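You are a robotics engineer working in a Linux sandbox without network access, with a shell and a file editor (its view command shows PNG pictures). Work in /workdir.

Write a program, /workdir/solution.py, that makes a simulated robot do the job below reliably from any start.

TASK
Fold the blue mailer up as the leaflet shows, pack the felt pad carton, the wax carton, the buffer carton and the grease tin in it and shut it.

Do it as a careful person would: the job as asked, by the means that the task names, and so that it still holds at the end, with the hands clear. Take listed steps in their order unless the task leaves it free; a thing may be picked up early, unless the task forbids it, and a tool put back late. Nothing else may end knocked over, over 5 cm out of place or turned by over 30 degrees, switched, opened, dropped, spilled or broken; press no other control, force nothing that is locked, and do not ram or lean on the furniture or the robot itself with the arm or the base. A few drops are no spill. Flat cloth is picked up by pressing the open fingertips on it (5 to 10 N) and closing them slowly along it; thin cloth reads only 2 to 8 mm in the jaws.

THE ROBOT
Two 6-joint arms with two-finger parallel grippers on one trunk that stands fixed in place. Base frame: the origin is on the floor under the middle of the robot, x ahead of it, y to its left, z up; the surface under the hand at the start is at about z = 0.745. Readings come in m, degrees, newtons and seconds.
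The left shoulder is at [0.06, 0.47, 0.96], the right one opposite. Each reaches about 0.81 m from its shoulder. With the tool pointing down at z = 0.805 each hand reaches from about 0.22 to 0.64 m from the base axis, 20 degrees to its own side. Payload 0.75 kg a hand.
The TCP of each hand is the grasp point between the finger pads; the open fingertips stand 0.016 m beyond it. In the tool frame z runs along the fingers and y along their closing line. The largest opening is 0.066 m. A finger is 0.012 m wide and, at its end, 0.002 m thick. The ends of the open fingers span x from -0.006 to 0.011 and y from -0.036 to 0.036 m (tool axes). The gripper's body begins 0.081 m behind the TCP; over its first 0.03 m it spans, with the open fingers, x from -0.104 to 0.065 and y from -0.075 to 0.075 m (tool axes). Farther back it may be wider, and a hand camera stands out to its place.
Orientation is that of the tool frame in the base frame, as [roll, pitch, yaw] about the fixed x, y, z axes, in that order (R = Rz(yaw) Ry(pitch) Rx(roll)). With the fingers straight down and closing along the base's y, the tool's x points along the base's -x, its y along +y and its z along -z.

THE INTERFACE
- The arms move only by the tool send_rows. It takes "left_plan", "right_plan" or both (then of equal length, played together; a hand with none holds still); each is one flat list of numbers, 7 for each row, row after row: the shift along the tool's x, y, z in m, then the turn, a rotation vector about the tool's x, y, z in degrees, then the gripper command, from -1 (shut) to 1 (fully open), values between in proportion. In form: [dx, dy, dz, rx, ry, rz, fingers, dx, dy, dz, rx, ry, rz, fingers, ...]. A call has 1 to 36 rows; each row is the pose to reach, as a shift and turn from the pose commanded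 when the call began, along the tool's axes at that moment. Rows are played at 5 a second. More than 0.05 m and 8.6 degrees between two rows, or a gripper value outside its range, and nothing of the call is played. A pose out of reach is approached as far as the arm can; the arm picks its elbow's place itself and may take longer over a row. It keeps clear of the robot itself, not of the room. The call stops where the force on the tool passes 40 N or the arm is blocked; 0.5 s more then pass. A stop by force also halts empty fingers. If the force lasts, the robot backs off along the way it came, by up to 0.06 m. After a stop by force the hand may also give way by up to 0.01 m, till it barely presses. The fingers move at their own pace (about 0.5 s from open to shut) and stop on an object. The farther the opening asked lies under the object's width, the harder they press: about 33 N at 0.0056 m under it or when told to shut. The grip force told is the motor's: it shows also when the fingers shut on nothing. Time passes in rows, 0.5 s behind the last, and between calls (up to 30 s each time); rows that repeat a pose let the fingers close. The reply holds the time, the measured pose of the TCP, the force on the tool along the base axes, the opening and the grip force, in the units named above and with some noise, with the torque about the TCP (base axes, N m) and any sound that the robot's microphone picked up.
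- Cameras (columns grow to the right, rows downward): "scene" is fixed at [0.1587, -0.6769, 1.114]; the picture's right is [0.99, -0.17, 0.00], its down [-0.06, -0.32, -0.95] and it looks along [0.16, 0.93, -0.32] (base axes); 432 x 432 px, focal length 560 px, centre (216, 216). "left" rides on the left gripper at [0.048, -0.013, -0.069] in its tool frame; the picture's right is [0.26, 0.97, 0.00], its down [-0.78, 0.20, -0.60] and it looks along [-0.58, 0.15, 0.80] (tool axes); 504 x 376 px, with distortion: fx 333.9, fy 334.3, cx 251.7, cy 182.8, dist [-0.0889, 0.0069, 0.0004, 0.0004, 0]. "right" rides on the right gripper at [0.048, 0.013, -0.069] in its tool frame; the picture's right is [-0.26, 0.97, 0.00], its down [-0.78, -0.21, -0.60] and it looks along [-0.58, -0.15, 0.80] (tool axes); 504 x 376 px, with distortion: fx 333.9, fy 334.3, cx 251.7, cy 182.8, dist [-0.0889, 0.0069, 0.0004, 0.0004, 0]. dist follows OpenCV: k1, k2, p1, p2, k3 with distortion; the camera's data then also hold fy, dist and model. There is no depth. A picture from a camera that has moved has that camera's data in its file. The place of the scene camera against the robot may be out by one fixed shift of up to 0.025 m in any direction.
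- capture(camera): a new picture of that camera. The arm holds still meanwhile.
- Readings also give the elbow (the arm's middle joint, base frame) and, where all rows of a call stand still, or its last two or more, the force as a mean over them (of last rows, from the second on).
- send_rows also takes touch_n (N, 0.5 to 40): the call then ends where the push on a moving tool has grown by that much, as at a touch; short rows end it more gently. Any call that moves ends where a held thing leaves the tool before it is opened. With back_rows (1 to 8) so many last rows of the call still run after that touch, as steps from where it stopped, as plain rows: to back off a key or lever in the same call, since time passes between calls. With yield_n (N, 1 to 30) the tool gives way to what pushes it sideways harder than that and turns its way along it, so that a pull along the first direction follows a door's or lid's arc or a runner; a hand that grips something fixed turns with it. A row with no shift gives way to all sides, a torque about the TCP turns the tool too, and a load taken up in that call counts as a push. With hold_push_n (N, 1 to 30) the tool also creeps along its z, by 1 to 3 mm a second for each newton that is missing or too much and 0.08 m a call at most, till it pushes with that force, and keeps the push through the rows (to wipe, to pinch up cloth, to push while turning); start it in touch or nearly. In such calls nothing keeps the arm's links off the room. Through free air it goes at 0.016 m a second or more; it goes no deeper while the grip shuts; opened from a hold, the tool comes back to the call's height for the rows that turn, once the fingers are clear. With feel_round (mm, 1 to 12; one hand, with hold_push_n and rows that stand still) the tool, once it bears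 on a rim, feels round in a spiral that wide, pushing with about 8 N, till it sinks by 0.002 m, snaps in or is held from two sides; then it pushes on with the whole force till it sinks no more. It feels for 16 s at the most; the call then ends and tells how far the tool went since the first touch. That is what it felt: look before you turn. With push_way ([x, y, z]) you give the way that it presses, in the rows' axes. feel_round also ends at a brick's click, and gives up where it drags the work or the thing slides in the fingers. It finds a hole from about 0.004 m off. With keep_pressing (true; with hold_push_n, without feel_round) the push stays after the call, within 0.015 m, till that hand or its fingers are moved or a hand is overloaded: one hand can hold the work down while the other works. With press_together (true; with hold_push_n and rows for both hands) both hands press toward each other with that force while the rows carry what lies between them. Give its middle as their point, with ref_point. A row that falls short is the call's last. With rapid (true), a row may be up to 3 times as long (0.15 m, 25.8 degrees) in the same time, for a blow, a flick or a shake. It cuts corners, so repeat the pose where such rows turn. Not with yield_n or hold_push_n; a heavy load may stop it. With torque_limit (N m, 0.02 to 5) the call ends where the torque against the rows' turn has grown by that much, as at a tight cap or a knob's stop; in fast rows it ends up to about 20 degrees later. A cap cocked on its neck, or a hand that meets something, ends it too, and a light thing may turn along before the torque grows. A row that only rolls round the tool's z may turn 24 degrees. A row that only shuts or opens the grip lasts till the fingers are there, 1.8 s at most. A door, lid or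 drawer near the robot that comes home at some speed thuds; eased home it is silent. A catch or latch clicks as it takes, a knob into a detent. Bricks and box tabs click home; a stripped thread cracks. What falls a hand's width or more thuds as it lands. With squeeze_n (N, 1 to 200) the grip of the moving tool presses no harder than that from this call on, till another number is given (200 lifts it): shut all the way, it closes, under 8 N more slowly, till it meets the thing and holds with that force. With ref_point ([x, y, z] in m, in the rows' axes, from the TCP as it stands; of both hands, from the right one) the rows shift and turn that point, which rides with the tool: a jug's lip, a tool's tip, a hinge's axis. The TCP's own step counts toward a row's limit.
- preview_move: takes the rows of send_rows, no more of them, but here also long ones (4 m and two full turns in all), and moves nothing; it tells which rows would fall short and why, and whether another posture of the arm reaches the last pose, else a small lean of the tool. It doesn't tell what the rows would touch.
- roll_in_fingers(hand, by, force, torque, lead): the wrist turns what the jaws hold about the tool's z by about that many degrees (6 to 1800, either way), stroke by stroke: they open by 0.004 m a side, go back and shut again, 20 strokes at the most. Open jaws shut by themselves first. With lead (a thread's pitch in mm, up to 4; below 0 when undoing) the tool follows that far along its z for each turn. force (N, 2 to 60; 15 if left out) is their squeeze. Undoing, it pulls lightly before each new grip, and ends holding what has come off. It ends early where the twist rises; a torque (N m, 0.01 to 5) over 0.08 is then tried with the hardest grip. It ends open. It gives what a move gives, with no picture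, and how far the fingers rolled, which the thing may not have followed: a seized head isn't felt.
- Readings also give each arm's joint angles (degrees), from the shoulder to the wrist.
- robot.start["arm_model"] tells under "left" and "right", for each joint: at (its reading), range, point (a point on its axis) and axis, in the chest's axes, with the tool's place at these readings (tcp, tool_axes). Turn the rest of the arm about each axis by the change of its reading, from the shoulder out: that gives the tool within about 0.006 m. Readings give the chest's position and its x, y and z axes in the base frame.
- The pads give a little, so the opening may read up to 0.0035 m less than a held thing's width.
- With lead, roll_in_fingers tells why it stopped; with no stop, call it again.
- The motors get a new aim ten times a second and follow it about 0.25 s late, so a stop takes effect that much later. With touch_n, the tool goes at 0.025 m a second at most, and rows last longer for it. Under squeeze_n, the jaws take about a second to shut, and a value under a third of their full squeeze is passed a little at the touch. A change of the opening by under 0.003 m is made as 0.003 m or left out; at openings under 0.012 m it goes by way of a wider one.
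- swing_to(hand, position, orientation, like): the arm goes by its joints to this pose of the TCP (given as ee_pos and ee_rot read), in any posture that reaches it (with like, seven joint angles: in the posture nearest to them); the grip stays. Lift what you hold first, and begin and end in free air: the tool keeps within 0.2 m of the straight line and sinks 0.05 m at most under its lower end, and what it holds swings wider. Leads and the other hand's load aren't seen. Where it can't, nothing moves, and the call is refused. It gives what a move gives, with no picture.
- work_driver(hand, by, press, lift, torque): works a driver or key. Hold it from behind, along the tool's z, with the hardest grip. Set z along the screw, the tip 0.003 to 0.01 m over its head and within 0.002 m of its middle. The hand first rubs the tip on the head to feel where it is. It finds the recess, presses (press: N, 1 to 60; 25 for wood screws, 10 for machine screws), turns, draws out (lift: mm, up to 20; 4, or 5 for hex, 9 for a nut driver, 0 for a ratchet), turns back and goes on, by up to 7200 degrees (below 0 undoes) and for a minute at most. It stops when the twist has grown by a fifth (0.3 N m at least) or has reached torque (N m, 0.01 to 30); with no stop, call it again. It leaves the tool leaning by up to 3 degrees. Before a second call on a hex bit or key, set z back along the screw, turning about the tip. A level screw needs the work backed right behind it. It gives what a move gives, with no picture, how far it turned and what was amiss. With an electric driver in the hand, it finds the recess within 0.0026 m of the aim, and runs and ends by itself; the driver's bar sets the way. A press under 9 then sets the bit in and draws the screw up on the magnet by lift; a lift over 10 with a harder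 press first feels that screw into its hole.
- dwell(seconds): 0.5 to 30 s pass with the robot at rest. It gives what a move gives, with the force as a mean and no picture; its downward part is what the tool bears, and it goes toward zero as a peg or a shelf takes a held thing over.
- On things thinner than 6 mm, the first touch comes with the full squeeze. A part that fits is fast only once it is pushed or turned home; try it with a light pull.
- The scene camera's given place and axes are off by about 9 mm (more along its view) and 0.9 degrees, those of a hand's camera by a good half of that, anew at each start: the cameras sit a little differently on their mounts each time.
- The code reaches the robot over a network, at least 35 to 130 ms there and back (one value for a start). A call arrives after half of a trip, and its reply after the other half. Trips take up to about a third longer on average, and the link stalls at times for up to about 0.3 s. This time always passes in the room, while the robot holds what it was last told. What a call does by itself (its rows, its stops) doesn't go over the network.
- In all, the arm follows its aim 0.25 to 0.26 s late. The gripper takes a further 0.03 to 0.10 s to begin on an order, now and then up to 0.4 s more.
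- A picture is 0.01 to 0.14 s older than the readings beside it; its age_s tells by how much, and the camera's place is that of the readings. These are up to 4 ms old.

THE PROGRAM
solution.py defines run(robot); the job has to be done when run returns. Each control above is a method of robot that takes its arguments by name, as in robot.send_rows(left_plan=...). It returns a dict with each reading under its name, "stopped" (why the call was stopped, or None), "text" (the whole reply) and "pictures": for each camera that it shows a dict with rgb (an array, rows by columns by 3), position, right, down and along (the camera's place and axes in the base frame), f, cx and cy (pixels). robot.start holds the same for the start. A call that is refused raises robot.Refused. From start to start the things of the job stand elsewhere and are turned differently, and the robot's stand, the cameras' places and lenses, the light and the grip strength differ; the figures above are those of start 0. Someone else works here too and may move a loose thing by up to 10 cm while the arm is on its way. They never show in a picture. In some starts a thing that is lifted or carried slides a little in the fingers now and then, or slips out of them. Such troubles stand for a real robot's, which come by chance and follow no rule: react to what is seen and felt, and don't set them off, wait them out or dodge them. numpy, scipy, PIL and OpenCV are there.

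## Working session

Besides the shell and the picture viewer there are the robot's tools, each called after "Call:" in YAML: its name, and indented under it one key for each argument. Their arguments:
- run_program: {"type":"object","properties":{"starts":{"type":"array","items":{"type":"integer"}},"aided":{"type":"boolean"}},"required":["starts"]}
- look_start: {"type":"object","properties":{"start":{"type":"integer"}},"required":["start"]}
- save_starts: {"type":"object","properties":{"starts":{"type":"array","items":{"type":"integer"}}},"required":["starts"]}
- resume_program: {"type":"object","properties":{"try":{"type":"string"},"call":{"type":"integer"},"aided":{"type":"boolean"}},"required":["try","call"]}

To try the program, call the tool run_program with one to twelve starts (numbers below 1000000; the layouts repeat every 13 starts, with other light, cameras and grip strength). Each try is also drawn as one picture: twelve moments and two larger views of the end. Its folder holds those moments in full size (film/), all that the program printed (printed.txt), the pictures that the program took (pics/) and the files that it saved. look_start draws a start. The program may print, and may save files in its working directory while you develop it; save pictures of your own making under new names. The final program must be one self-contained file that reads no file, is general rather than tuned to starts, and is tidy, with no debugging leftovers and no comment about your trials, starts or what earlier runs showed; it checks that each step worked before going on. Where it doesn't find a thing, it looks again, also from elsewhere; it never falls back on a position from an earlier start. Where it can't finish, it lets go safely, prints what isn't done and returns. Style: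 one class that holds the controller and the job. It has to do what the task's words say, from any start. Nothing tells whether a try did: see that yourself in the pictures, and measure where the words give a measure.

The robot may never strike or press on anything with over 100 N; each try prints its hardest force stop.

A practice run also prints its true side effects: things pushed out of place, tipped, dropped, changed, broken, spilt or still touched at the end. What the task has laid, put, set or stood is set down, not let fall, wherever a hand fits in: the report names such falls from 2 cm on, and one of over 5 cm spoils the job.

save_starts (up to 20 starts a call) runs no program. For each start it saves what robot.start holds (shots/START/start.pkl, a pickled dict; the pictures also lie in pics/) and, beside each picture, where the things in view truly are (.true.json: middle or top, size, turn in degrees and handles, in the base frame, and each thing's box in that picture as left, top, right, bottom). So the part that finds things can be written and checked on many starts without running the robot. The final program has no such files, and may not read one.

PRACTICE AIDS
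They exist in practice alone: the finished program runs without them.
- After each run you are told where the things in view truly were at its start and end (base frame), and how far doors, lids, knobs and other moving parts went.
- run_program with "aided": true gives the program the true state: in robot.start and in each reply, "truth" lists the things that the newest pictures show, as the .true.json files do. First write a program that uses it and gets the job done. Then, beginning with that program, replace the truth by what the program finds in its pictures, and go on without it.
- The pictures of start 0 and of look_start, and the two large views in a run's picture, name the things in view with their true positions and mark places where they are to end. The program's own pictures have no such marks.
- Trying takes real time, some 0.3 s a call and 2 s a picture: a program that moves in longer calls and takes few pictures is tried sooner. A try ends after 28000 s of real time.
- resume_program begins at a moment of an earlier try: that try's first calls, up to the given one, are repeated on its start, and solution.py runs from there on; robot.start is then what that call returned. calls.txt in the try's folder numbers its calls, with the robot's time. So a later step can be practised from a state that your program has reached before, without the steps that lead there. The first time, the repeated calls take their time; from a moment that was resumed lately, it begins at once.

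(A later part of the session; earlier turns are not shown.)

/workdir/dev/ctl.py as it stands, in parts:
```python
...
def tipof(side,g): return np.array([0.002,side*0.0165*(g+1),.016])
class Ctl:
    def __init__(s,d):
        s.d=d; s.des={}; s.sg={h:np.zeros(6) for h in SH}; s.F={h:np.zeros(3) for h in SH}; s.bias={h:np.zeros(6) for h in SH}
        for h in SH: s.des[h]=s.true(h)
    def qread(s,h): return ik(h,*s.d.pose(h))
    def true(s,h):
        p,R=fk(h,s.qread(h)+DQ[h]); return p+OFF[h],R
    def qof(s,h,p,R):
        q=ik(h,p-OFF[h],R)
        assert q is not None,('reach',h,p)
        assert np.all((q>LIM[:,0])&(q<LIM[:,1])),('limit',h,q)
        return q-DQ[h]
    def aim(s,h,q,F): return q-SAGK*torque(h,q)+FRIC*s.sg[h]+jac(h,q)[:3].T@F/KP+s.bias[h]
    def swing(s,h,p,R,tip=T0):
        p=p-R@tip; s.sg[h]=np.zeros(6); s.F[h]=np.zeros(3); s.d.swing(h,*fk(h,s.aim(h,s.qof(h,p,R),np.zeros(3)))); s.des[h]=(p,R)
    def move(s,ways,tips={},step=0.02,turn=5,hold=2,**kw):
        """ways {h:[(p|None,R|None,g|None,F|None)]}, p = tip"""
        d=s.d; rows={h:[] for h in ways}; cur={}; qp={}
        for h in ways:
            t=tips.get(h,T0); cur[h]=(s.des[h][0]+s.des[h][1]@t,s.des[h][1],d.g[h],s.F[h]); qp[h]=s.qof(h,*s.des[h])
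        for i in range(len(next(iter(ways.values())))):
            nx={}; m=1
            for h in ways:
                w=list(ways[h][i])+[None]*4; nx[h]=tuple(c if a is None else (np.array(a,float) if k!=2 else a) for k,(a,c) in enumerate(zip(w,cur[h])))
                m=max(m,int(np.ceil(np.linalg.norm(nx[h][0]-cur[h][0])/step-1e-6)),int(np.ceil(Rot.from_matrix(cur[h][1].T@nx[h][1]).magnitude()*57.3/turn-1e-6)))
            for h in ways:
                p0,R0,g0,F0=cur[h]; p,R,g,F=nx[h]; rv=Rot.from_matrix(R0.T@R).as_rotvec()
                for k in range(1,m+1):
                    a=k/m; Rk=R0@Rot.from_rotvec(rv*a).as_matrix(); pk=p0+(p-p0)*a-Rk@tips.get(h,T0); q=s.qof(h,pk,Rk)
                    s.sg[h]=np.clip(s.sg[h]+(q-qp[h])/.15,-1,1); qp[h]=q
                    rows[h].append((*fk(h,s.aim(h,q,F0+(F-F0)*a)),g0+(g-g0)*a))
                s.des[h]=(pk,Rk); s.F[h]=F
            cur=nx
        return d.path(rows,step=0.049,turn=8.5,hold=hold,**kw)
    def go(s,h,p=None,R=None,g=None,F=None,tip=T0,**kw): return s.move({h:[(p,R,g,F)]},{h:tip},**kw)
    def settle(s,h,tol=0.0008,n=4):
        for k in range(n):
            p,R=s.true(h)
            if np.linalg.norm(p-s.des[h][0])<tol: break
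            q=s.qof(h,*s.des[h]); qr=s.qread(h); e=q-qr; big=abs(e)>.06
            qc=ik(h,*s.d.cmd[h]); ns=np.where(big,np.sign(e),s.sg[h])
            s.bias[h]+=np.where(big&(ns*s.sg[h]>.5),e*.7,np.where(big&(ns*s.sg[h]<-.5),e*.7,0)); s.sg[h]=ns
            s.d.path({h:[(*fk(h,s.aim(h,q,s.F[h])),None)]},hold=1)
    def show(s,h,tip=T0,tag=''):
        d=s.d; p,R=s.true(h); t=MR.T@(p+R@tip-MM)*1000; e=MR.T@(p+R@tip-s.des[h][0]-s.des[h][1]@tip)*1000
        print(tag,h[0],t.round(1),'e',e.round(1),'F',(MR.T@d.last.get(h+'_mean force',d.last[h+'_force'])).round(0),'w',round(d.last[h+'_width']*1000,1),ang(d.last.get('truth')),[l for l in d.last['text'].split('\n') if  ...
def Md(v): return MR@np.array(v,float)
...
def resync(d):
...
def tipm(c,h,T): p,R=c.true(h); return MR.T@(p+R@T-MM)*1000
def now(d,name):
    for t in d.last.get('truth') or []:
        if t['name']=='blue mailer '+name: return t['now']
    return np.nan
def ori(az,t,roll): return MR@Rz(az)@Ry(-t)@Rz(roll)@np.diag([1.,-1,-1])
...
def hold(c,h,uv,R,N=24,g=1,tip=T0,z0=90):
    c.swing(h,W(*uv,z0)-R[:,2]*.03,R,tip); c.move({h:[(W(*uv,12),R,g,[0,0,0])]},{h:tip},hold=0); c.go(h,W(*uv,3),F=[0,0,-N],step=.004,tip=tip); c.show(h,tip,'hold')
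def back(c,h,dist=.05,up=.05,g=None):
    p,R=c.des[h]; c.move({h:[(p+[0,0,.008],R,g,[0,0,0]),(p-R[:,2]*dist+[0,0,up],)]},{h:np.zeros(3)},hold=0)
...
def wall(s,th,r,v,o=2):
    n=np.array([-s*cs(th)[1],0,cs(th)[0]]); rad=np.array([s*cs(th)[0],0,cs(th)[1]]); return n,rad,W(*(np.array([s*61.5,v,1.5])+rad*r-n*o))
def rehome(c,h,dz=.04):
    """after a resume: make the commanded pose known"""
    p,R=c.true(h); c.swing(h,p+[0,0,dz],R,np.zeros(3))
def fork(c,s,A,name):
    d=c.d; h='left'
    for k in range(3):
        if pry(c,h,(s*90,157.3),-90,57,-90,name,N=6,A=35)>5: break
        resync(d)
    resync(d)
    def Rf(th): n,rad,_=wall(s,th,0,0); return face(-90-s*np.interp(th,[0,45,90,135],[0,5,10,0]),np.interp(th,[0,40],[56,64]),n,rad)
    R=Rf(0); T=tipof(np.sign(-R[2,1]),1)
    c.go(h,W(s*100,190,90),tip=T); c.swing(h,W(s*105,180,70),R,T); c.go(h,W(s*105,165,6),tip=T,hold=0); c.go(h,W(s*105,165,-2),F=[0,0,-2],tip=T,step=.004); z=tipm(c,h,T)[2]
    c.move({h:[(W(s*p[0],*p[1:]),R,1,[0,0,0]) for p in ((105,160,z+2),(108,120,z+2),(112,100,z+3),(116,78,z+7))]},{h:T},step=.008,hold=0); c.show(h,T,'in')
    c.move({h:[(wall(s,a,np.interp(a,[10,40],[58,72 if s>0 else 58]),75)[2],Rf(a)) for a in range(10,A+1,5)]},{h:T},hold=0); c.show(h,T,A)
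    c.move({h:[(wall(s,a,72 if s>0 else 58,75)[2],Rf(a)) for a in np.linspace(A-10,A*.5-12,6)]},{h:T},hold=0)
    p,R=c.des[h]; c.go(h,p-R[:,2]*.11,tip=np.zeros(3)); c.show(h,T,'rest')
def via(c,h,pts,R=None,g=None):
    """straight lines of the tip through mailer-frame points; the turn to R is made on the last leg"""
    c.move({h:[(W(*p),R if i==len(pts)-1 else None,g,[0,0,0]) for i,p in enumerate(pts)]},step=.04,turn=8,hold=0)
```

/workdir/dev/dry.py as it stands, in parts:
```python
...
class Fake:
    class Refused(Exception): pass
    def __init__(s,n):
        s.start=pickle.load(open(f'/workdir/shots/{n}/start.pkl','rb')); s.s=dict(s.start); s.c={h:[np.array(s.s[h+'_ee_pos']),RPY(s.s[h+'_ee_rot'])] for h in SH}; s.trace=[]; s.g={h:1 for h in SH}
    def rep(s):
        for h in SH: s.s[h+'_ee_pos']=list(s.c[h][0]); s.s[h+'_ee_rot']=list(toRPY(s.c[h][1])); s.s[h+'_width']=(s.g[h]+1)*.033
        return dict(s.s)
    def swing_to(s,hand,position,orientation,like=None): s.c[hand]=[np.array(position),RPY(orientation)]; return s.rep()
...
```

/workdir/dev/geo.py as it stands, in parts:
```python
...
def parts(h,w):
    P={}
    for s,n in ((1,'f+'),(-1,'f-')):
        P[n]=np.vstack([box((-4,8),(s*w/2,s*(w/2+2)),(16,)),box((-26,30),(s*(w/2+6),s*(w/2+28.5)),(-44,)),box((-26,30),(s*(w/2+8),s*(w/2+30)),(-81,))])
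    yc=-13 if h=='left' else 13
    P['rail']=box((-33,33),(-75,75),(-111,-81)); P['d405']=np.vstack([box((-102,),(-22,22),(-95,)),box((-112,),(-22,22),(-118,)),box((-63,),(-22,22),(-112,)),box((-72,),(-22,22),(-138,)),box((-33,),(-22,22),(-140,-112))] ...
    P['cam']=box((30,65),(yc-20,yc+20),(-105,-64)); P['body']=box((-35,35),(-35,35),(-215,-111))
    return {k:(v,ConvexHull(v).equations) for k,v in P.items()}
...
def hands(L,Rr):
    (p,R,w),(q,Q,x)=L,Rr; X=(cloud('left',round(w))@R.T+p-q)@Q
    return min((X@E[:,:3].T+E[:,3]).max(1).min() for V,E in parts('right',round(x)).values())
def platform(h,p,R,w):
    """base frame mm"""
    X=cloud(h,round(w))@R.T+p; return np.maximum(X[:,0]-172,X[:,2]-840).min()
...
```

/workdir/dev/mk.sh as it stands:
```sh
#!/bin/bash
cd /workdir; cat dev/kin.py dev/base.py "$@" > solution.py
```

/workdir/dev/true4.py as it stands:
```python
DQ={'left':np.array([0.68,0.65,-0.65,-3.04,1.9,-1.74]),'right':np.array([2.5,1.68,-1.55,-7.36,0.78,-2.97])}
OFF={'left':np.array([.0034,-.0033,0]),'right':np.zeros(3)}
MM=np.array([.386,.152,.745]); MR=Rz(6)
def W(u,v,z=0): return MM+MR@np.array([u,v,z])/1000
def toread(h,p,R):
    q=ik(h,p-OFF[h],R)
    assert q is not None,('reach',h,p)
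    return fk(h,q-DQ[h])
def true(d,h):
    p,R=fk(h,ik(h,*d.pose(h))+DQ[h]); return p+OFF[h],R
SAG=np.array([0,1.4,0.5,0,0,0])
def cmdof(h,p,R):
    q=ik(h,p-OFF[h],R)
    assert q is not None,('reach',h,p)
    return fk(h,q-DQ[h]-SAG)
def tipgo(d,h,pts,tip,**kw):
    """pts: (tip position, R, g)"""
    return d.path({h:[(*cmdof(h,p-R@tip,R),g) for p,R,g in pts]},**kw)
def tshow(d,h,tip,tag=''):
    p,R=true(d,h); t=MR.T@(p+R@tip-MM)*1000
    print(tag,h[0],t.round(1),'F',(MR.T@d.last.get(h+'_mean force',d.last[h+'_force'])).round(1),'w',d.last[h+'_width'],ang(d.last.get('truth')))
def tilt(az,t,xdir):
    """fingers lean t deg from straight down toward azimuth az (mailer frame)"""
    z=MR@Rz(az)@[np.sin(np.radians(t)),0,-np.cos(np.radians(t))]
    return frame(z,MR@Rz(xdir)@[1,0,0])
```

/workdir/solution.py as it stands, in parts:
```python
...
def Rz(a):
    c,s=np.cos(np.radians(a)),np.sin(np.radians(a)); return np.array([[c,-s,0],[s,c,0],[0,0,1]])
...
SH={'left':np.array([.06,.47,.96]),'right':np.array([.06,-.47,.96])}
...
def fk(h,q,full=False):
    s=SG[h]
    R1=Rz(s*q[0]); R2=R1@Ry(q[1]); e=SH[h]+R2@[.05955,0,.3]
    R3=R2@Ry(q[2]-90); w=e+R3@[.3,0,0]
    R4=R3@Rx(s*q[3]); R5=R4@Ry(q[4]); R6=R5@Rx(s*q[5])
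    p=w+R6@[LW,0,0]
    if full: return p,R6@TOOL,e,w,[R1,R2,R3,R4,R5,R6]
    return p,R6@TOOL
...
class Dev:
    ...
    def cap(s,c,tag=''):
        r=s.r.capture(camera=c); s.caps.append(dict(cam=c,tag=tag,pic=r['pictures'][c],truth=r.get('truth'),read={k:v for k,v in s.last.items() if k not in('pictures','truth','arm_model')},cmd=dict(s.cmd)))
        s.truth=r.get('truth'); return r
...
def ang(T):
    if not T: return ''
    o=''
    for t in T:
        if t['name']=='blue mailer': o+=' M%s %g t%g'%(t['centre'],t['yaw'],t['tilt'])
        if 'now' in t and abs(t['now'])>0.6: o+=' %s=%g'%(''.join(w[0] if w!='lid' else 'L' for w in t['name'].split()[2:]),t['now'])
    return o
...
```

```bash
cd /workdir
python3 - <<'E'
s=open('dev/ctl.py').read()
s=s.replace("        for h in SH: s.des[h]=s.true(h)\n","        for h in SH: s.des[h]=s.true(h)\n        s.A={}; s.chk=getattr(d.r,'chk',None)\n",1)
s=s.replace("w=list(ways[h][i])+[None]*4; nx[h]=","w=list(ways[h][i])+[None]*5; A0=dict(s.A) if h==next(iter(ways)) else A0; s.A.update(w[4] or {}); nx[h]=")
s=s.replace("                    rows[h].append((*fk(h,s.aim(h,q,F0+(F-F0)*a)),g0+(g-g0)*a))\n","                    rows[h].append((*fk(h,s.aim(h,q,F0+(F-F0)*a)),g0+(g-g0)*a))\n                    if s.chk: s.chk(h,pk,Rk,g0+(g-g0)*a,{n:A0.get(n,0)+(v-A0.get(n,0))*a for n,v in s.A.items()},MM,MR,s)\n")
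s=s.replace("        p=p-R@tip; s.sg[h]=np.zeros(6);","""        p=p-R@tip
        if s.chk:
            q0=s.qof(h,*s.des[h])+DQ[h]; q1=s.qof(h,p,R)+DQ[h]
            for a in np.linspace(0,1,15): s.chk(h,*fk(h,q0+(q1-q0)*a),s.d.g[h],s.A,MM,MR,s)
        s.sg[h]=np.zeros(6);""")
s+='''
ABBR={'front wall':'fw','back wall':'bw','lid':'lid','tuck flap':'flap'}
for sd in ('left','right'):
    for k,v in {'back ear':'be','front ear':'fe','lid wing':'w','outer wall':'ow','wall top':'wt','inner wall':'iw'}.items(): ABBR[sd+' '+k]=sd[0]+v
def at(c,x,y,hd,**A):
    global MM,MR
    MM=np.array([x,y,.745]); MR=Rz(hd); c.A.update(A)
'''
open('dev/ctl.py','w').write(s)
s=open('dev/dry.py').read()
s=s.replace("    def rep(s):","""    def chk(s,h,p,R,g,A,MM,MR,c):
        import geo,srch
        w=(g+1)*33; pm=MR.T@(p-MM)*1000; Rm=MR.T@R; P=srch.pts(A); o=s.__dict__.setdefault('worst',{})
        def note(k,v):
            if v<3: o[k]=min(o.get(k,99),round(v))
        for hh,(pp,RR,ww) in {h:(pm,Rm,w),**{k:(MR.T@(c.des[k][0]-MM)*1000,MR.T@c.des[k][1],(c.d.g[k]+1)*33) for k in SH if k!=h}}.items():
            for k,X in P.items():
                X=(X-pp)@RR
                if np.linalg.norm(X,axis=1).min()>260: continue
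                for n,(V,E) in geo.parts(hh,round(ww)).items():
                    v=(X@E[:,:3].T+E[:,3]).max(1).min()-1.5
                    if n[0]!='f' or v<-2.5: note(f'{hh[0]}.{n}/{k}',v)
            note(hh[0]+'/table',min((V@RR.T+pp)[:,2].min() for n,(V,E) in geo.parts(hh,round(ww)).items() if n[0]!='f'))
        note(h[0]+'/platform',geo.platform(h,p*1000,R,w)-5)
        k='left' if h=='right' else 'right'; H={h:(p*1000,R,w),k:(c.des[k][0]*1000,c.des[k][1],(c.d.g[k]+1)*33)}
        if np.linalg.norm(H[h][0]-H[k][0])<400: note('hands-10',geo.hands(H['left'],H['right'])-10)
    def rep(s):
        if s.__dict__.get('worst'):
            import traceback; f=[x for x in traceback.extract_stack() if x.filename.endswith('solution.py') and x.name not in('run','path','move','go','swing','via')]
            print('>'.join(x.name for x in f),f[-1].line[:50],s.worst,file=sys.stderr); s.worst={}""")
s=s.replace("def __init__(s,n):\n        s.start=pickle.load(open(f'/workdir/shots/{n}/start.pkl','rb'));","""def __init__(s,n):
        s.start=pickle.load(open(f'/workdir/shots/{n}/start.pkl','rb'))
        if len(sys.argv)>2:
            import glob; L=pickle.load(open(glob.glob(f'/workdir/runs/{int(sys.argv[2]):03d}_*/log.pkl')[0],'rb')); s.start.update(L[-1][1])
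        s.start['truth']=s.start.get('truth');""")
open('dev/dry.py','w').write(s)
E
cat > dev/e17.py <<'E'
def exp(d):
    np.set_printoptions(suppress=True)
    c=Ctl(d); h='left'; at(c,.370,.139,8,bw=80,lw=-31,lbe=-9,rbe=-11); d.cap('scene'); rehome(c,'left'); rehome(c,'right')
    via(c,h,[(150,260,150),(0,290,150)]); c.swing(h,W(-90,220,130),ori(-90,7,-90))
    Rh=ori(80,38,0)
    hold(c,'right',(-10,-50),Rh,N=12,g=-1); c.go('right',W(25,-50,3),step=.008); c.go('right',W(25,-50,25),F=[0,0,0]); d.cap('scene'); at(c,.392,.145,8); resync(d)
    c.go('right',W(20,-85,12)); c.go('right',W(20,-85,3),F=[0,0,-20],step=.004); c.show('right'); d.cap('scene'); resync(d)
    fork(c,-1,75,'left front ear'); d.cap('scene'); resync(d); c.A.update(fw=33,lfe=12)
    R=ori(0,24,180); T=np.array([-.004,0,.016]); v=-5
    p,Q=c.des[h]; c.go(h,p+[0,0,.06],tip=np.zeros(3)); c.swing(h,W(-128,90,90),R,T); c.go(h,W(-128,v,60),tip=T,hold=0); c.go(h,wall(-1,20,62,v,6)[2],tip=T)
    def way(a):
        n,rad,p=wall(-1,a,np.interp(a,[30,70],[61,55]),v); f=max(0,min(a-35,.45*a+7.5))*.39/57.3/.055
        return (p,R,1,Md(n*f),dict(fw=max(a,33)))
    a0=20
    for A in (60,90,120,135,145,155):
        c.move({h:[way(a) for a in range(a0+5,A+1,5)]},{h:T},hold=2); c.show(h,T,A); a0=A
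    d.cap('scene')
    c.move({h:[way(a)[:3]+(way(a)[3]*max(0,a-80)/150,dict(fw=max(a,78))) for a in range(150,64,-5)]},{h:T},hold=1); c.show(h,T,'rest')
    c.go(h,W(-100,35,120),tip=T); back(c,'right',.08,.08); d.cap('scene'); print(ang(d.truth))
E
python3 - <<'E'
s=open('/workdir/dev/ctl.py').read()
s=s.replace("75)[2],Rf(a)) for a in range(10,A+1,5)]","75)[2],Rf(a),1,None,{'bw' if s>0 else 'fw':a}) for a in range(10,A+1,5)]").replace("75)[2],Rf(a)) for a in np.linspace(A-10,A*.5-12,6)]","75)[2],Rf(a),1,None,{'bw' if s>0 else 'fw':max(a,A*.55-7)}) for a in np.linspace(A-10,A*.5-12,6)]")
open('/workdir/dev/ctl.py','w').write(s)
E
dev/mk.sh dev/true4.py dev/ctl.py dev/e17.py; time python3 dev/dry.py 4 32
```

```text
dry okexp>hold c.swing(h,W(*uv,z0)-R[:,2]*.03,R,tip); c.move({h:[ {'r.f+/base': -3}
exp hold(c,'right',(-10,-50),Rh,N=12,g=-1); c.go('righ {'r.rail/lid': 1, 'r.rail/rw': -12}
exp hold(c,'right',(-10,-50),Rh,N=12,g=-1); c.go('righ {'r.rail/lid': 2, 'r.rail/rw': -11}
exp c.go('right',W(20,-85,12)); c.go('right',W(20,-85, {'r.rail/rw': -8}
exp c.go('right',W(20,-85,12)); c.go('right',W(20,-85, {'r.rail/rw': -6}
exp>fork>pry c.move({h:[(W(*a,40),R,1,[0,0,0]),(W(*a,6),)]},{h: {'r.rail/rw': -4}
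exp>fork>pry c.go(h,W(*a,-2),F=[0,0,-2],tip=T,step=.004,hold=1) {'r.rail/rw': -4}
exp>fork>pry c.move({h:[(W(*(e+n*1.5),z),R,1,Md([*(n*N),-1]))]} {'r.rail/rw': -4}
exp>fork>pry c.move({h:[(W(*(e+n*(1.5+r*(1-cs(x)[0]))),z+r*cs(x {'r.rail/rw': -4}
exp>fork>pry c.move({h:[(None,None,1,[0,0,0]),(W(*(e-n*10),z+r* {'r.rail/rw': -4}
exp>fork>pry c.move({h:[(W(*a,40),R,1,[0,0,0]),(W(*a,6),)]},{h: {'r.rail/rw': -4}
exp>fork>pry c.go(h,W(*a,-2),F=[0,0,-2],tip=T,step=.004,hold=1) {'r.rail/rw': -4}
exp>fork>pry c.move({h:[(W(*(e+n*1.5),z),R,1,Md([*(n*N),-1]))]} {'r.rail/rw': -4}
exp>fork>pry c.move({h:[(W(*(e+n*(1.5+r*(1-cs(x)[0]))),z+r*cs(x {'r.rail/rw': -4}
exp>fork>pry c.move({h:[(None,None,1,[0,0,0]),(W(*(e-n*10),z+r* {'r.rail/rw': -4}
exp>fork>pry c.move({h:[(W(*a,40),R,1,[0,0,0]),(W(*a,6),)]},{h: {'r.rail/rw': -4}
exp>fork>pry c.go(h,W(*a,-2),F=[0,0,-2],tip=T,step=.004,hold=1) {'r.rail/rw': -4}
exp>fork>pry c.move({h:[(W(*(e+n*1.5),z),R,1,Md([*(n*N),-1]))]} {'r.rail/rw': -4}
exp>fork>pry c.move({h:[(W(*(e+n*(1.5+r*(1-cs(x)[0]))),z+r*cs(x {'r.rail/rw': -4}
exp>fork>pry c.move({h:[(None,None,1,[0,0,0]),(W(*(e-n*10),z+r* {'r.rail/rw': -4}
exp>fork c.go(h,W(s*100,190,90),tip=T); c.swing(h,W(s*105,1 {'r.rail/rw': -4}
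exp>fork c.go(h,W(s*100,190,90),tip=T); c.swing(h,W(s*105,1 {'r.rail/rw': -4, 'l/platform': -7}
exp>fork c.go(h,W(s*100,190,90),tip=T); c.swing(h,W(s*105,1 {'r.rail/rw': -4, 'l/platform': -8}
exp>fork c.go(h,W(s*100,190,90),tip=T); c.swing(h,W(s*105,1 {'r.rail/rw': -4, 'l/platform': -10}
exp>fork c.move({h:[(W(s*p[0],*p[1:]),R,1,[0,0,0]) for p in {'r.rail/rw': -4, 'l/platform': -9, 'l.f+/lfe': -4}
exp>fork c.move({h:[(wall(s,a,np.interp(a,[10,40],[58,72 if {'r.rail/rw': -4, 'l/platform': -6, 'l.f+/fw': -7, 'l.f+/lfe': -9}
exp>fork c.move({h:[(wall(s,a,72 if s>0 else 58,75)[2],Rf(a {'r.rail/rw': -4, 'l.f+/lfe': -11, 'l.f+/fw': -6, 'l/platform': -2}
exp>fork p,R=c.des[h]; c.go(h,p-R[:,2]*.11,tip=np.zeros(3)) {'l.f+/lfe': -7, 'r.rail/rw': -4, 'l/platform': -10}
exp p,Q=c.des[h]; c.go(h,p+[0,0,.06],tip=np.zeros(3)); {'r.rail/rw': -4}
exp p,Q=c.des[h]; c.go(h,p+[0,0,.06],tip=np.zeros(3)); {'r.rail/rw': -4, 'l/platform': -24}
exp p,Q=c.des[h]; c.go(h,p+[0,0,.06],tip=np.zeros(3)); {'r.rail/rw': -4}
exp p,Q=c.des[h]; c.go(h,p+[0,0,.06],tip=np.zeros(3)); {'r.rail/rw': -4, 'l/platform': -27}
exp c.move({h:[way(a) for a in range(a0+5,A+1,5)]},{h: {'r.rail/rw': -4, 'l/platform': -21, 'l.f+/fw': -3, 'l.f-/fw': -4}
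exp c.move({h:[way(a) for a in range(a0+5,A+1,5)]},{h: {'l.f-/fw': -3, 'r.rail/rw': -4}
exp c.move({h:[way(a) for a in range(a0+5,A+1,5)]},{h: {'r.rail/rw': -4}
exp c.move({h:[way(a) for a in range(a0+5,A+1,5)]},{h: {'r.rail/rw': -4}
exp c.move({h:[way(a) for a in range(a0+5,A+1,5)]},{h: {'r.f-/rfe': -6, 'r.rail/rw': -4}
exp c.move({h:[way(a) for a in range(a0+5,A+1,5)]},{h: {'r.f-/rfe': -6, 'r.rail/rw': -4}
exp c.move({h:[way(a)[:3]+(way(a)[3]*max(0,a-80)/150,d {'r.f-/rfe': -6, 'r.rail/rw': -4}
exp c.go(h,W(-100,35,120),tip=T); back(c,'right',.08,. {'r.rail/rw': -4}
exp>back p,R=c.des[h]; c.move({h:[(p+[0,0,.008],R,g,[0,0,0] {'r.rail/rw': -7}

real	0m3.084s
user	0m2.558s
sys	0m0.147s
```

```bash
cd /workdir; python3 - <<'E'
s=open('dev/dry.py').read()
s=s.replace("""            print('>'.join(x.name for x in f),f[-1].line[:50],s.worst,file=sys.stderr); s.worst={}""","""            seen=s.__dict__.setdefault('seen',{}); new={k:v for k,v in s.worst.items() if v<seen.get(k,99)-3}; seen.update(new); s.worst={}
            if new: print(f[-1].name,f[-1].line[:40],new,file=sys.stderr)""")
open('dev/dry.py','w').write(s)
s=open('dev/e17.py').read()
s=s.replace("Rh=ori(80,38,0)","Rh=ori(72,44,0)").replace("hold(c,'right',(-10,-50),Rh,N=12,g=-1); c.go('right',W(25,-50,3),step=.008); c.go('right',W(25,-50,25),F=[0,0,0]); d.cap('scene'); at(c,.392,.145,8)","hold(c,'right',(-20,-50),Rh,N=12,g=-1); c.go('right',W(30,-55,3),step=.008); c.go('right',W(30,-55,25),F=[0,0,0]); d.cap('scene'); at(c,.408,.145,8)").replace("W(20,-85,12)","W(25,-92,12),ori(82,44,0)").replace("W(20,-85,3)","W(25,-92,3)")
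open('dev/e17.py','w').write(s)
E
dev/mk.sh dev/true4.py dev/ctl.py dev/e17.py; python3 dev/dry.py 4 32
```

```text
dry okexp hold(c,'right',(-20,-50),Rh,N=12,g=-1);  {'r.rail/rw': -7, 'r.f-/base': -3}
exp c.go('right',W(25,-92,12),ori(82,44,0)); {'r.f+/base': -3}
fork c.go(h,W(s*100,190,90),tip=T); c.swing(h {'l/platform': -7}
fork c.move({h:[(W(s*p[0],*p[1:]),R,1,[0,0,0] {'l.f+/lfe': -4}
fork c.move({h:[(wall(s,a,np.interp(a,[10,40] {'l.f+/fw': -7, 'l.f+/lfe': -9}
exp p,Q=c.des[h]; c.go(h,p+[0,0,.06],tip=np. {'l/platform': -24}
exp c.move({h:[way(a) for a in range(a0+5,A+ {'l.f-/fw': -4}
```

```bash
cd /workdir; sed -i "s/s.start\['truth'\]=s.start.get('truth');/s.start['truth']=None;/" dev/dry.py; python3 dev/dry.py 4 32
```

```text
dry okexp hold(c,'right',(-20,-50),Rh,N=12,g=-1);  {'r.rail/rw': -7, 'r.f-/base': -3}
exp c.go('right',W(25,-92,12),ori(82,44,0)); {'r.f+/base': -3}
fork c.move({h:[(W(s*p[0],*p[1:]),R,1,[0,0,0] {'l.f+/lfe': -4}
fork c.move({h:[(wall(s,a,np.interp(a,[10,40] {'l.f+/fw': -7, 'l.f+/lfe': -9}
exp p,Q=c.des[h]; c.go(h,p+[0,0,.06],tip=np. {'l/platform': -10}
exp c.move({h:[way(a) for a in range(a0+5,A+ {'l.f-/fw': -4}
```

Call:
resume_program:
  try: "032_start4"
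  call: 37
  aided: true

```text
start 4: the program crashed; ended at 67 s after 1 calls; force stops 0; side effects: none; picture: runs/036_start4/film.png
truly, at the start (base frame, m): blue mailer middle [0.386, 0.152, 0.746], turned -84.0 degrees; felt pad carton middle [0.424, -0.345, 0.763], turned -169.0 degrees; blue mailer inside top [0.389, 0.152, 0.748], turned -84.0 degrees; wax carton middle [0.411, -0.278, 0.763], turned -169.0 degrees; buffer carton middle [0.398, -0.213, 0.763], turned -169.0 degrees; grease tin middle [0.343, -0.153, 0.763], turned -169.0 degrees; blue mailer front wall middle [0.292, 0.143, 0.746], turned to 0.0 degrees (shut 90.0, open 0.0); blue mailer right front ear middle [0.306, 0.016, 0.746], turned to -0.0 degrees (shut 90.0, open 0.0); blue mailer right outer wall middle [0.399, 0.017, 0.746], turned to 0.0 degrees (shut 90.0, open 0.0); blue mailer right wall top middle [0.402, -0.019, 0.746], turned to 0.0 degrees (shut 90.0, open 0.0); blue mailer back wall middle [0.479, 0.161, 0.746], turned to -0.0 degrees (shut 90.0, open 0.0); spares board middle [0.405, -0.249, 0.749], turned -169.0 degrees; blue mailer right back ear middle [0.49, 0.034, 0.746], turned to 0.0 degrees (shut 90.0, open 0.0); blue mailer left front ear middle [0.281, 0.27, 0.746], turned to -0.0 degrees (shut 90.0, open 0.0); blue mailer right inner wall middle [0.406, -0.054, 0.746], turned to 0.0 degrees (shut 90.0, open 0.0); blue mailer left outer wall middle [0.372, 0.287, 0.746], turned to 0.0 degrees (shut 90.0, open 0.0)
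truly, at the end (base frame, m): blue mailer middle [0.37, 0.139, 0.746], turned -82.0 degrees; felt pad carton middle [0.424, -0.345, 0.763], turned -169.0 degrees; blue mailer inside top [0.374, 0.139, 0.748], turned -82.0 degrees; wax carton middle [0.411, -0.279, 0.763], turned -169.0 degrees; buffer carton middle [0.398, -0.214, 0.763], turned -169.0 degrees; grease tin middle [0.344, -0.153, 0.763], turned -169.0 degrees; blue mailer left lid wing middle [0.442, 0.263, 0.87], turned to -31.2 degrees (shut 90.0, open 0.0); blue mailer right inner wall middle [0.4, -0.066, 0.747], turned to 0.0 degrees (shut 90.0, open 0.0); blue mailer left back ear middle [0.421, 0.274, 0.777], turned to -9.1 degrees (shut 90.0, open 0.0); blue mailer right wall top middle [0.395, -0.031, 0.747], turned to 0.3 degrees (shut 90.0, open 0.0); blue mailer right front ear middle [0.297, -0.001, 0.747], turned to 1.2 degrees (shut 90.0, open 0.0); blue mailer lid middle [0.446, 0.15, 0.871], turned to 0.0 degrees (shut 90.0, open 0.0); spares board middle [0.405, -0.249, 0.749], turned -169.0 degrees; blue mailer tuck flap middle [0.456, 0.151, 0.959], turned to -0.0 degrees (shut 90.0, open 0.0); blue mailer right outer wall middle [0.389, 0.004, 0.747], turned to 0.0 degrees (shut 90.0, open 0.0); blue mailer right lid wing middle [0.463, 0.035, 0.871], turned to -1.7 degrees (shut 90.0, open 0.0)
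truly, parts that move: blue mailer front wall turns from 90 (shut) to 0 (open) degrees: 0 at the start, 0 to 0 on the way, 0 at the end; blue mailer right front ear turns from 90 (shut) to 0 (open) degrees: -0 at the start, -0 to 1.2 on the way, 1.2 at the end; blue mailer right outer wall turns from 90 (shut) to 0 (open) degrees: 0 at the start, 0 to 0 on the way, 0 at the end; blue mailer right wall top turns from 90 (shut) to 0 (open) degrees: 0 at the start, 0 to 0.3 on the way, 0.3 at the end; blue mailer back wall turns from 90 (shut) to 0 (open) degrees: -0 at the start, -0 to -0 on the way, -0 at the end; blue mailer right back ear turns from 90 (shut) to 0 (open) degrees: 0 at the start, 0 to 0 on the way, 0 at the end; blue mailer left front ear turns from 90 (shut) to 0 (open) degrees: -0 at the start, -0 to -0 on the way, -0 at the end; blue mailer right inner wall turns from 90 (shut) to 0 (open) degrees: 0 at the start, 0 to 0 on the way, 0 at the end
Traceback (most recent call last):
  File "solution.py", line 101, in run
    try: exp(d)
         ~~~^^^
  File "solution.py", line 269, in exp
    c=Ctl(d); h='left'; at(c,.370,.139,8,bw=80,lw=-31,lbe=-9,rbe=-11); d.cap('scene'); rehome(c,'left'); rehome(c,'right')
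                                                                                       ~~~~~~^^^^^^^^^^
  File "solution.py", line 243, in rehome
    p,R=c.true(h); c.swing(h,p+[0,0,dz],R,np.zeros(3))
                   ~~~~~~~^^^^^^^^^^^^^^^^^^^^^^^^^^^^
  File "solution.py", line 161, in swing
    for a in np.linspace(0,1,15): s.chk(h,*fk(h,q0+(q1-q0)*a),s.d.g[h],s.A,MM,MR,s)
                                  ~~~~~^^^^^^^^^^^^^^^^^^^^^^^^^^^^^^^^^^^^^^^^^^^^
TypeError: Robot.__getattr__.<locals>.call() takes 0 positional arguments but 8 were given
```

```bash
cd /workdir; sed -i "s/s.chk=getattr(d.r,'chk',None)/s.chk=d.r.chk if type(d.r).__name__=='Fake' else None/" dev/ctl.py; dev/mk.sh dev/true4.py dev/ctl.py dev/e17.py; python3 dev/dry.py 4 32 2>&1 | tail -1
```

```text
dry ok
```

Call:
resume_program:
  try: "032_start4"
  call: 37
  aided: true

```text
start 4: the program ran to its end; ended at 110 s after 31 calls; force stops 1, the hardest at 40 N; side effects: spares box is still touched; spares box left front ear is still touched; picture: runs/037_start4/film.png
truly, at the start (base frame, m): blue mailer middle [0.386, 0.152, 0.746], turned -84.0 degrees; felt pad carton middle [0.424, -0.345, 0.763], turned -169.0 degrees; blue mailer inside top [0.389, 0.152, 0.748], turned -84.0 degrees; wax carton middle [0.411, -0.278, 0.763], turned -169.0 degrees; buffer carton middle [0.398, -0.213, 0.763], turned -169.0 degrees; grease tin middle [0.343, -0.153, 0.763], turned -169.0 degrees; blue mailer front wall middle [0.292, 0.143, 0.746], turned to 0.0 degrees (shut 90.0, open 0.0); blue mailer right front ear middle [0.306, 0.016, 0.746], turned to -0.0 degrees (shut 90.0, open 0.0); blue mailer right outer wall middle [0.399, 0.017, 0.746], turned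 to 0.0 degrees (shut 90.0, open 0.0); blue mailer right wall top middle [0.402, -0.019, 0.746], turned to 0.0 degrees (shut 90.0, open 0.0); blue mailer back wall middle [0.479, 0.161, 0.746], turned to -0.0 degrees (shut 90.0, open 0.0); spares board middle [0.405, -0.249, 0.749], turned -169.0 degrees; blue mailer right back ear middle [0.49, 0.034, 0.746], turned to 0.0 degrees (shut 90.0, open 0.0); blue mailer left front ear middle [0.281, 0.27, 0.746], turned to -0.0 degrees (shut 90.0, open 0.0); blue mailer right inner wall middle [0.406, -0.054, 0.746], turned to 0.0 degrees (shut 90.0, open 0.0); blue mailer left outer wall middle [0.372, 0.287, 0.746], turned to 0.0 degrees (shut 90.0, open 0.0)
truly, at the end (base frame, m): blue mailer middle [0.397, 0.148, 0.753], turned -77.0 degrees; felt pad carton middle [0.424, -0.345, 0.763], turned -169.0 degrees; blue mailer inside top [0.401, 0.149, 0.755], turned -77.0 degrees; wax carton middle [0.411, -0.279, 0.763], turned -169.0 degrees; buffer carton middle [0.398, -0.214, 0.763], turned -169.0 degrees; grease tin middle [0.344, -0.153, 0.763], turned -169.0 degrees; blue mailer right outer wall middle [0.428, 0.015, 0.748], turned to 3.0 degrees (shut 90.0, open 0.0); blue mailer left front ear middle [0.28, 0.249, 0.773], turned to 21.7 degrees (shut 90.0, open 0.0); blue mailer right back ear middle [0.497, 0.039, 0.775], turned to -10.6 degrees (shut 90.0, open 0.0); blue mailer right wall top middle [0.436, -0.02, 0.748], turned to 0.3 degrees (shut 90.0, open 0.0); blue mailer front wall middle [0.306, 0.127, 0.757], turned to 2.1 degrees (shut 90.0, open 0.0); blue mailer right inner wall middle [0.444, -0.054, 0.748], turned to 0.0 degrees (shut 90.0, open 0.0); blue mailer back wall middle [0.464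, 0.161, 0.784], turned to 79.3 degrees (shut 90.0, open 0.0); blue mailer right front ear middle [0.335, 0.003, 0.75], turned to 1.2 degrees (shut 90.0, open 0.0); blue mailer left outer wall middle [0.367, 0.28, 0.76], turned to -0.3 degrees (shut 90.0, open 0.0); blue mailer right lid wing middle [0.511, 0.048, 0.869], turned to -1.7 degrees (shut 90.0, open 0.0)
truly, parts that move: blue mailer front wall turns from 90 (shut) to 0 (open) degrees: 0 at the start, 0 to 2.1 on the way, 2.1 at the end; blue mailer right front ear turns from 90 (shut) to 0 (open) degrees: -0 at the start, -0 to 2.7 on the way, 1.2 at the end; blue mailer right outer wall turns from 90 (shut) to 0 (open) degrees: 0 at the start, 0 to 3.2 on the way, 3 at the end; blue mailer right wall top turns from 90 (shut) to 0 (open) degrees: 0 at the start, 0 to 0.3 on the way, 0.3 at the end; blue mailer back wall turns from 90 (shut) to 0 (open) degrees: -0 at the start, -0 to 83.2 on the way, 79.3 at the end; blue mailer right back ear turns from 90 (shut) to 0 (open) degrees: 0 at the start, -11.2 to 0 on the way, -10.6 at the end; blue mailer left front ear turns from 90 (shut) to 0 (open) degrees: -0 at the start, -0 to 34.6 on the way, 21.7 at the end; blue mailer right inner wall turns from 90 (shut) to 0 (open) degrees: 0 at the start, 0 to 0 on the way, 0 at the end
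hold r [-19.8 -51.5   3.5] e [ 0.2 -1.5  0.5] F [-6. -8. 19.] w 0.0  M[0.37, 0.139, 0.746] -82 t0 rfe=1.2 bw=82.9 rbe=-11.2 rLw=-1.7 liw=0.8 
 r [ 24.8 -94.    1.7] e [-0.2 -2.  -1.3] F [-13. -10.  26.] w 0.0  M[0.398, 0.153, 0.746] -80 t0 rbe=-11.2 bw=77.6 rfe=1.1 rLw=-1.7 
left front ear z0 -0.5 adv -5.8 max 1.3 rest 1.3
left front ear z0 -0.6 adv 2.2 max 34.6 rest 11.9
in l [-116.1   82.2    4.6] e [-0.1  4.2 -2.9] F [-3.  7. -9.] w 66.0  M[0.396, 0.151, 0.752] -78 t3 row=3.2 lfe=27 rbe=-10.9 fw=2.1 bw=78.4 rfe=2.7 rLw=-1.7 
STOPPED stopped in row 3 (right hand): the force on the tool passed its limit at 40 N (the readings are from after the stop); the commanded pose is now the measured one
 M[0.397, 0.148, 0.753] -77 t3 row=3 lfe=21.7 rbe=-10.6 fw=2.1 bw=79.3 rfe=1.2 rLw=-1.7
```

```bash
cd /workdir
cat >> dev/ctl.py <<'E'
def pry1(c,h,e,inw,roll,name,N=16,A=35,sq=5,t0=2.2,off=1.5):
    """one hand: far finger presses the parent panel, near finger squeezes the edge, tool rolls about the far finger"""
    d=c.d; n=Rz(inw)[:2,0]; e=np.array(e,float); R=ori(inw,t0,roll); sd=np.sign(R[2,1]); a=e+n*(66-off)
    g=1-sq/33; TA=tipof(sd,1); TB=tipof(-sd,g)
    c.move({h:[(W(*a,40),R,1,[0,0,0]),(W(*a,9),)]},{h:TA},hold=1); c.settle(h)
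    c.go(h,W(*a,3),F=[0,0,-N],tip=TA,step=.003,hold=2); zb=tipm(c,h,tipof(-sd,1)); za=tipm(c,h,TA)
    c.move({h:[(None,None,g)]},{h:TA},hold=3); w=d.last[h+'_width']
    o=''
    for x in (8,20,A):
        c.move({h:[(None,ori(inw,t0-x,roll))]},{h:TA},turn=3,hold=1); o+=' %g(w%.1f)'%(now(d,name),d.last[h+'_width']*1000)
    c.move({h:[(None,ori(inw,t0-A*.3,roll)),(None,None,1),(W(*(a-n*4),30),None,1,[0,0,0]),(W(*(a-n*4),60),R)]},{h:TA},hold=0)
    print(name,'A',za.round(1),'B',zb.round(1),'w',w,o,'rest',now(d,name)); return now(d,name)
E
cat > dev/e17.py <<'E'
def exp(d):
    np.set_printoptions(suppress=True)
    c=Ctl(d); h='left'; at(c,.370,.139,8,bw=80,lw=-31,lbe=-9,rbe=-11); d.cap('scene'); rehome(c,'left'); rehome(c,'right')
    via(c,h,[(150,260,150),(0,290,150)]); c.swing(h,W(-70,220,130),ori(0,2,90))
    Rh=ori(72,44,0)
    hold(c,'right',(-20,-50),Rh,N=12,g=-1); c.go('right',W(30,-55,3),step=.008); back(c,'right',.12,.05); d.cap('scene'); at(c,.400,.153,10); resync(d)
    via(c,h,[(-80,0,100)]); d.cap('left'); resync(d)
    for N,sq in ((14,5),(20,7)):
        if pry1(c,h,(-118,0),0,90,'front wall',N=N,sq=sq)>6: break
    d.cap('left'); resync(d); c.A.update(fw=12)
    via(c,h,[(-80,120,110)]); R=ori(0,22,180); T=np.array([-.004,0,.016]); v=0
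    c.swing(h,W(-110,120,110),ori(0,15,90))
    hold(c,'right',(22,-80),ori(82,44,0),N=20,g=-1); resync(d)
    R=ori(0,15,90); v=-25
    def way(a):
        n,rad,p=wall(-1,a,np.interp(a,[10,50,90],[65,60,55]),v,np.interp(a,[10,50],[7,2])); f=max(0,min(a-12,.45*a+7.5))*.39/57.3/.055
        return (p,R,.3,Md(n*f),dict(fw=max(a,12)))
    T=tipof(np.sign(-R[2,1]),.3)
    c.move({h:[(W(-135,v,70),R,.3),(W(-132,v,6),)]},{h:T}); a0=10
    for A in (30,60,90,120,135,145,155):
        c.move({h:[way(a) for a in range(a0+5,A+1,5)]},{h:T},hold=2); c.show(h,T,A); a0=A
    d.cap('scene')
    c.move({h:[way(a)[:3]+(way(a)[3]*max(0,a-80)/150,dict(fw=max(a,78))) for a in range(150,64,-5)]},{h:T},hold=1); c.show(h,T,'rest')
    c.go(h,W(-95,v,110),tip=T); back(c,'right',.08,.08); d.cap('scene'); print(ang(d.truth))
E
dev/mk.sh dev/true4.py dev/ctl.py dev/e17.py; python3 dev/dry.py 4 32
```

```text
dry okexp hold(c,'right',(-20,-50),Rh,N=12,g=-1);  {'r.rail/rw': -7, 'r.f-/base': -3}
exp c.move({h:[way(a) for a in range(a0+5,A+ {'r.rail/rfe': 2}
exp c.move({h:[way(a) for a in range(a0+5,A+ {'r.f-/rfe': -4}
exp c.move({h:[way(a) for a in range(a0+5,A+ {'hands-10': 2}
```

Call:
resume_program:
  try: "032_start4"
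  call: 37
  aided: true

```text
start 4: the program ran to its end; ended at 147 s after 51 calls; force stops 0; side effects: none; picture: runs/038_start4/film.png
truly, at the start (base frame, m): blue mailer middle [0.386, 0.152, 0.746], turned -84.0 degrees; felt pad carton middle [0.424, -0.345, 0.763], turned -169.0 degrees; blue mailer inside top [0.389, 0.152, 0.748], turned -84.0 degrees; wax carton middle [0.411, -0.278, 0.763], turned -169.0 degrees; buffer carton middle [0.398, -0.213, 0.763], turned -169.0 degrees; grease tin middle [0.343, -0.153, 0.763], turned -169.0 degrees; blue mailer front wall middle [0.292, 0.143, 0.746], turned to 0.0 degrees (shut 90.0, open 0.0); blue mailer right front ear middle [0.306, 0.016, 0.746], turned to -0.0 degrees (shut 90.0, open 0.0); blue mailer right outer wall middle [0.399, 0.017, 0.746], turned to 0.0 degrees (shut 90.0, open 0.0); blue mailer right wall top middle [0.402, -0.019, 0.746], turned to 0.0 degrees (shut 90.0, open 0.0); blue mailer back wall middle [0.479, 0.161, 0.746], turned to -0.0 degrees (shut 90.0, open 0.0); spares board middle [0.405, -0.249, 0.749], turned -169.0 degrees; blue mailer right back ear middle [0.49, 0.034, 0.746], turned to 0.0 degrees (shut 90.0, open 0.0); blue mailer left front ear middle [0.281, 0.27, 0.746], turned to -0.0 degrees (shut 90.0, open 0.0); blue mailer right inner wall middle [0.406, -0.054, 0.746], turned to 0.0 degrees (shut 90.0, open 0.0); blue mailer left outer wall middle [0.372, 0.287, 0.746], turned to 0.0 degrees (shut 90.0, open 0.0)
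truly, at the end (base frame, m): blue mailer middle [0.395, 0.154, 0.746], turned -81.0 degrees; felt pad carton middle [0.424, -0.345, 0.763], turned -169.0 degrees; blue mailer inside top [0.399, 0.155, 0.748], turned -81.0 degrees; wax carton middle [0.411, -0.279, 0.763], turned -169.0 degrees; buffer carton middle [0.398, -0.214, 0.763], turned -169.0 degrees; grease tin middle [0.344, -0.153, 0.763], turned -169.0 degrees; blue mailer right lid wing middle [0.503, 0.054, 0.869], turned to -1.7 degrees (shut 90.0, open 0.0); blue mailer front wall middle [0.303, 0.139, 0.751], turned to 8.3 degrees (shut 90.0, open 0.0); blue mailer right back ear middle [0.488, 0.041, 0.776], turned to -11.2 degrees (shut 90.0, open 0.0); blue mailer right outer wall middle [0.417, 0.02, 0.747], turned to 0.0 degrees (shut 90.0, open 0.0); blue mailer right wall top middle [0.423, -0.015, 0.747], turned to 0.3 degrees (shut 90.0, open 0.0); blue mailer right inner wall middle [0.428, -0.05, 0.747], turned to 0.0 degrees (shut 90.0, open 0.0); blue mailer right front ear middle [0.325, 0.014, 0.751], turned to 1.1 degrees (shut 90.0, open 0.0); blue mailer lid middle [0.484, 0.169, 0.868], turned to -0.1 degrees (shut 90.0, open 0.0); blue mailer back wall middle [0.463, 0.165, 0.778], turned to 76.9 degrees (shut 90.0, open 0.0); blue mailer tuck flap middle [0.504, 0.172, 0.955], turned to -0.0 degrees (shut 90.0, open 0.0)
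truly, parts that move: blue mailer front wall turns from 90 (shut) to 0 (open) degrees: 0 at the start, 0 to 21 on the way, 8.3 at the end; blue mailer right front ear turns from 90 (shut) to 0 (open) degrees: -0 at the start, -0 to 1.2 on the way, 1.1 at the end; blue mailer right outer wall turns from 90 (shut) to 0 (open) degrees: 0 at the start, 0 to 0 on the way, 0 at the end; blue mailer right wall top turns from 90 (shut) to 0 (open) degrees: 0 at the start, 0 to 0.3 on the way, 0.3 at the end; blue mailer back wall turns from 90 (shut) to 0 (open) degrees: -0 at the start, -0 to 83.2 on the way, 76.9 at the end; blue mailer right back ear turns from 90 (shut) to 0 (open) degrees: 0 at the start, -11.2 to 0 on the way, -11.2 at the end; blue mailer left front ear turns from 90 (shut) to 0 (open) degrees: -0 at the start, -0 to -0 on the way, 0 at the end; blue mailer right inner wall turns from 90 (shut) to 0 (open) degrees: 0 at the start, 0 to 0 on the way, 0 at the end
hold r [-19.3 -50.4   3.8] e [ 0.7 -0.4  0.8] F [-5. -6. 17.] w 0.0  M[0.37, 0.139, 0.746] -82 t0 rfe=1.2 bw=82.7 rbe=-11.2 rLw=-1.7 liw=0.8 
front wall A [-54.8   0.7   2.2] B [-120.7    0.7   -0.3] w 0.0634  8.7(w63.1) 0(w60.0) 0(w58.8) rest 0.0
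front wall A [-54.9   1.5   2.2] B [-120.9    1.5   -0.3] w 0.0621  8.6(w61.7) 21(w61.1) 8.3(w56.6) rest 8.3
hold r [ 21.9 -82.3   2.1] e [-0.1 -2.3 -0.9] F [-3. -2. 20.] w 0.0  M[0.396, 0.155, 0.746] -80 t0 rbe=-11.2 bw=77.1 rfe=1.1 rLw=-1.7 fw=8.3 
30 l [-115.6  -26.6   31.4] e [ 2.3 -1.6  2.5] F [-1.  0. -6.] w 43.0  M[0.396, 0.155, 0.746] -80 t0 fw=8.3 rbe=-11.2 bw=77.1 rfe=1.1 rLw=-1.7 
60 l [-83.6 -25.6  55.2] e [ 9.  -0.6  3.8] F [-1.  1. -5.] w 43.0  M[0.396, 0.155, 0.746] -80 t0 rbe=-11.2 fw=8.3 bw=77.1 rfe=1.1 rLw=-1.7 
90 l [-50.5 -23.3  61.4] e [13.   1.7  4.9] F [-5.  8.  1.] w 43.0  M[0.396, 0.155, 0.746] -80 t0 rbe=-11.2 fw=8.3 bw=77.1 rfe=1.1 rLw=-1.7 
120 l [-22.6 -20.5  50.3] e [13.2  4.5  0.2] F [-5.  8.  2.] w 43.0  M[0.396, 0.155, 0.746] -80 t0 rbe=-11.2 bw=77.1 fw=8.3 rfe=1.1 rLw=-1.7 
135 l [-13.7 -19.   39.3] e [10.3  6.  -2.5] F [-6.  8.  2.] w 43.0  M[0.396, 0.155, 0.746] -80 t0 rbe=-11.2 bw=77.1 fw=8.3 rfe=1.1 rLw=-1.7 
145 l [ -8.9 -18.3  31.3] e [ 8.7  6.7 -3.4] F [-6.  7.  2.] w 43.0  M[0.396, 0.155, 0.746] -80 t0 rbe=-11.2 bw=77.1 fw=8.3 rfe=1.1 rLw=-1.7 
155 l [ -7.6 -18.9  21.3] e [ 4.9  6.1 -5.2] F [-5.  7.  2.] w 43.0  M[0.396, 0.155, 0.746] -80 t0 rbe=-11.2 bw=77.1 fw=8.3 rfe=1.1 rLw=-1.7 
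rest l [-88.3 -25.9  53.8] e [-0.4 -0.9  0.4] F [  5. -10.  -3.] w 43.0  M[0.396, 0.155, 0.746] -80 t0 rbe=-11.2 fw=8.3 bw=77.1 rfe=1.1 rLw=-1.7 
 M[0.395, 0.154, 0.746] -81 t0 rLw=-1.7 fw=8.3 rbe=-11.2 rfe=1.1 bw=76.9
```

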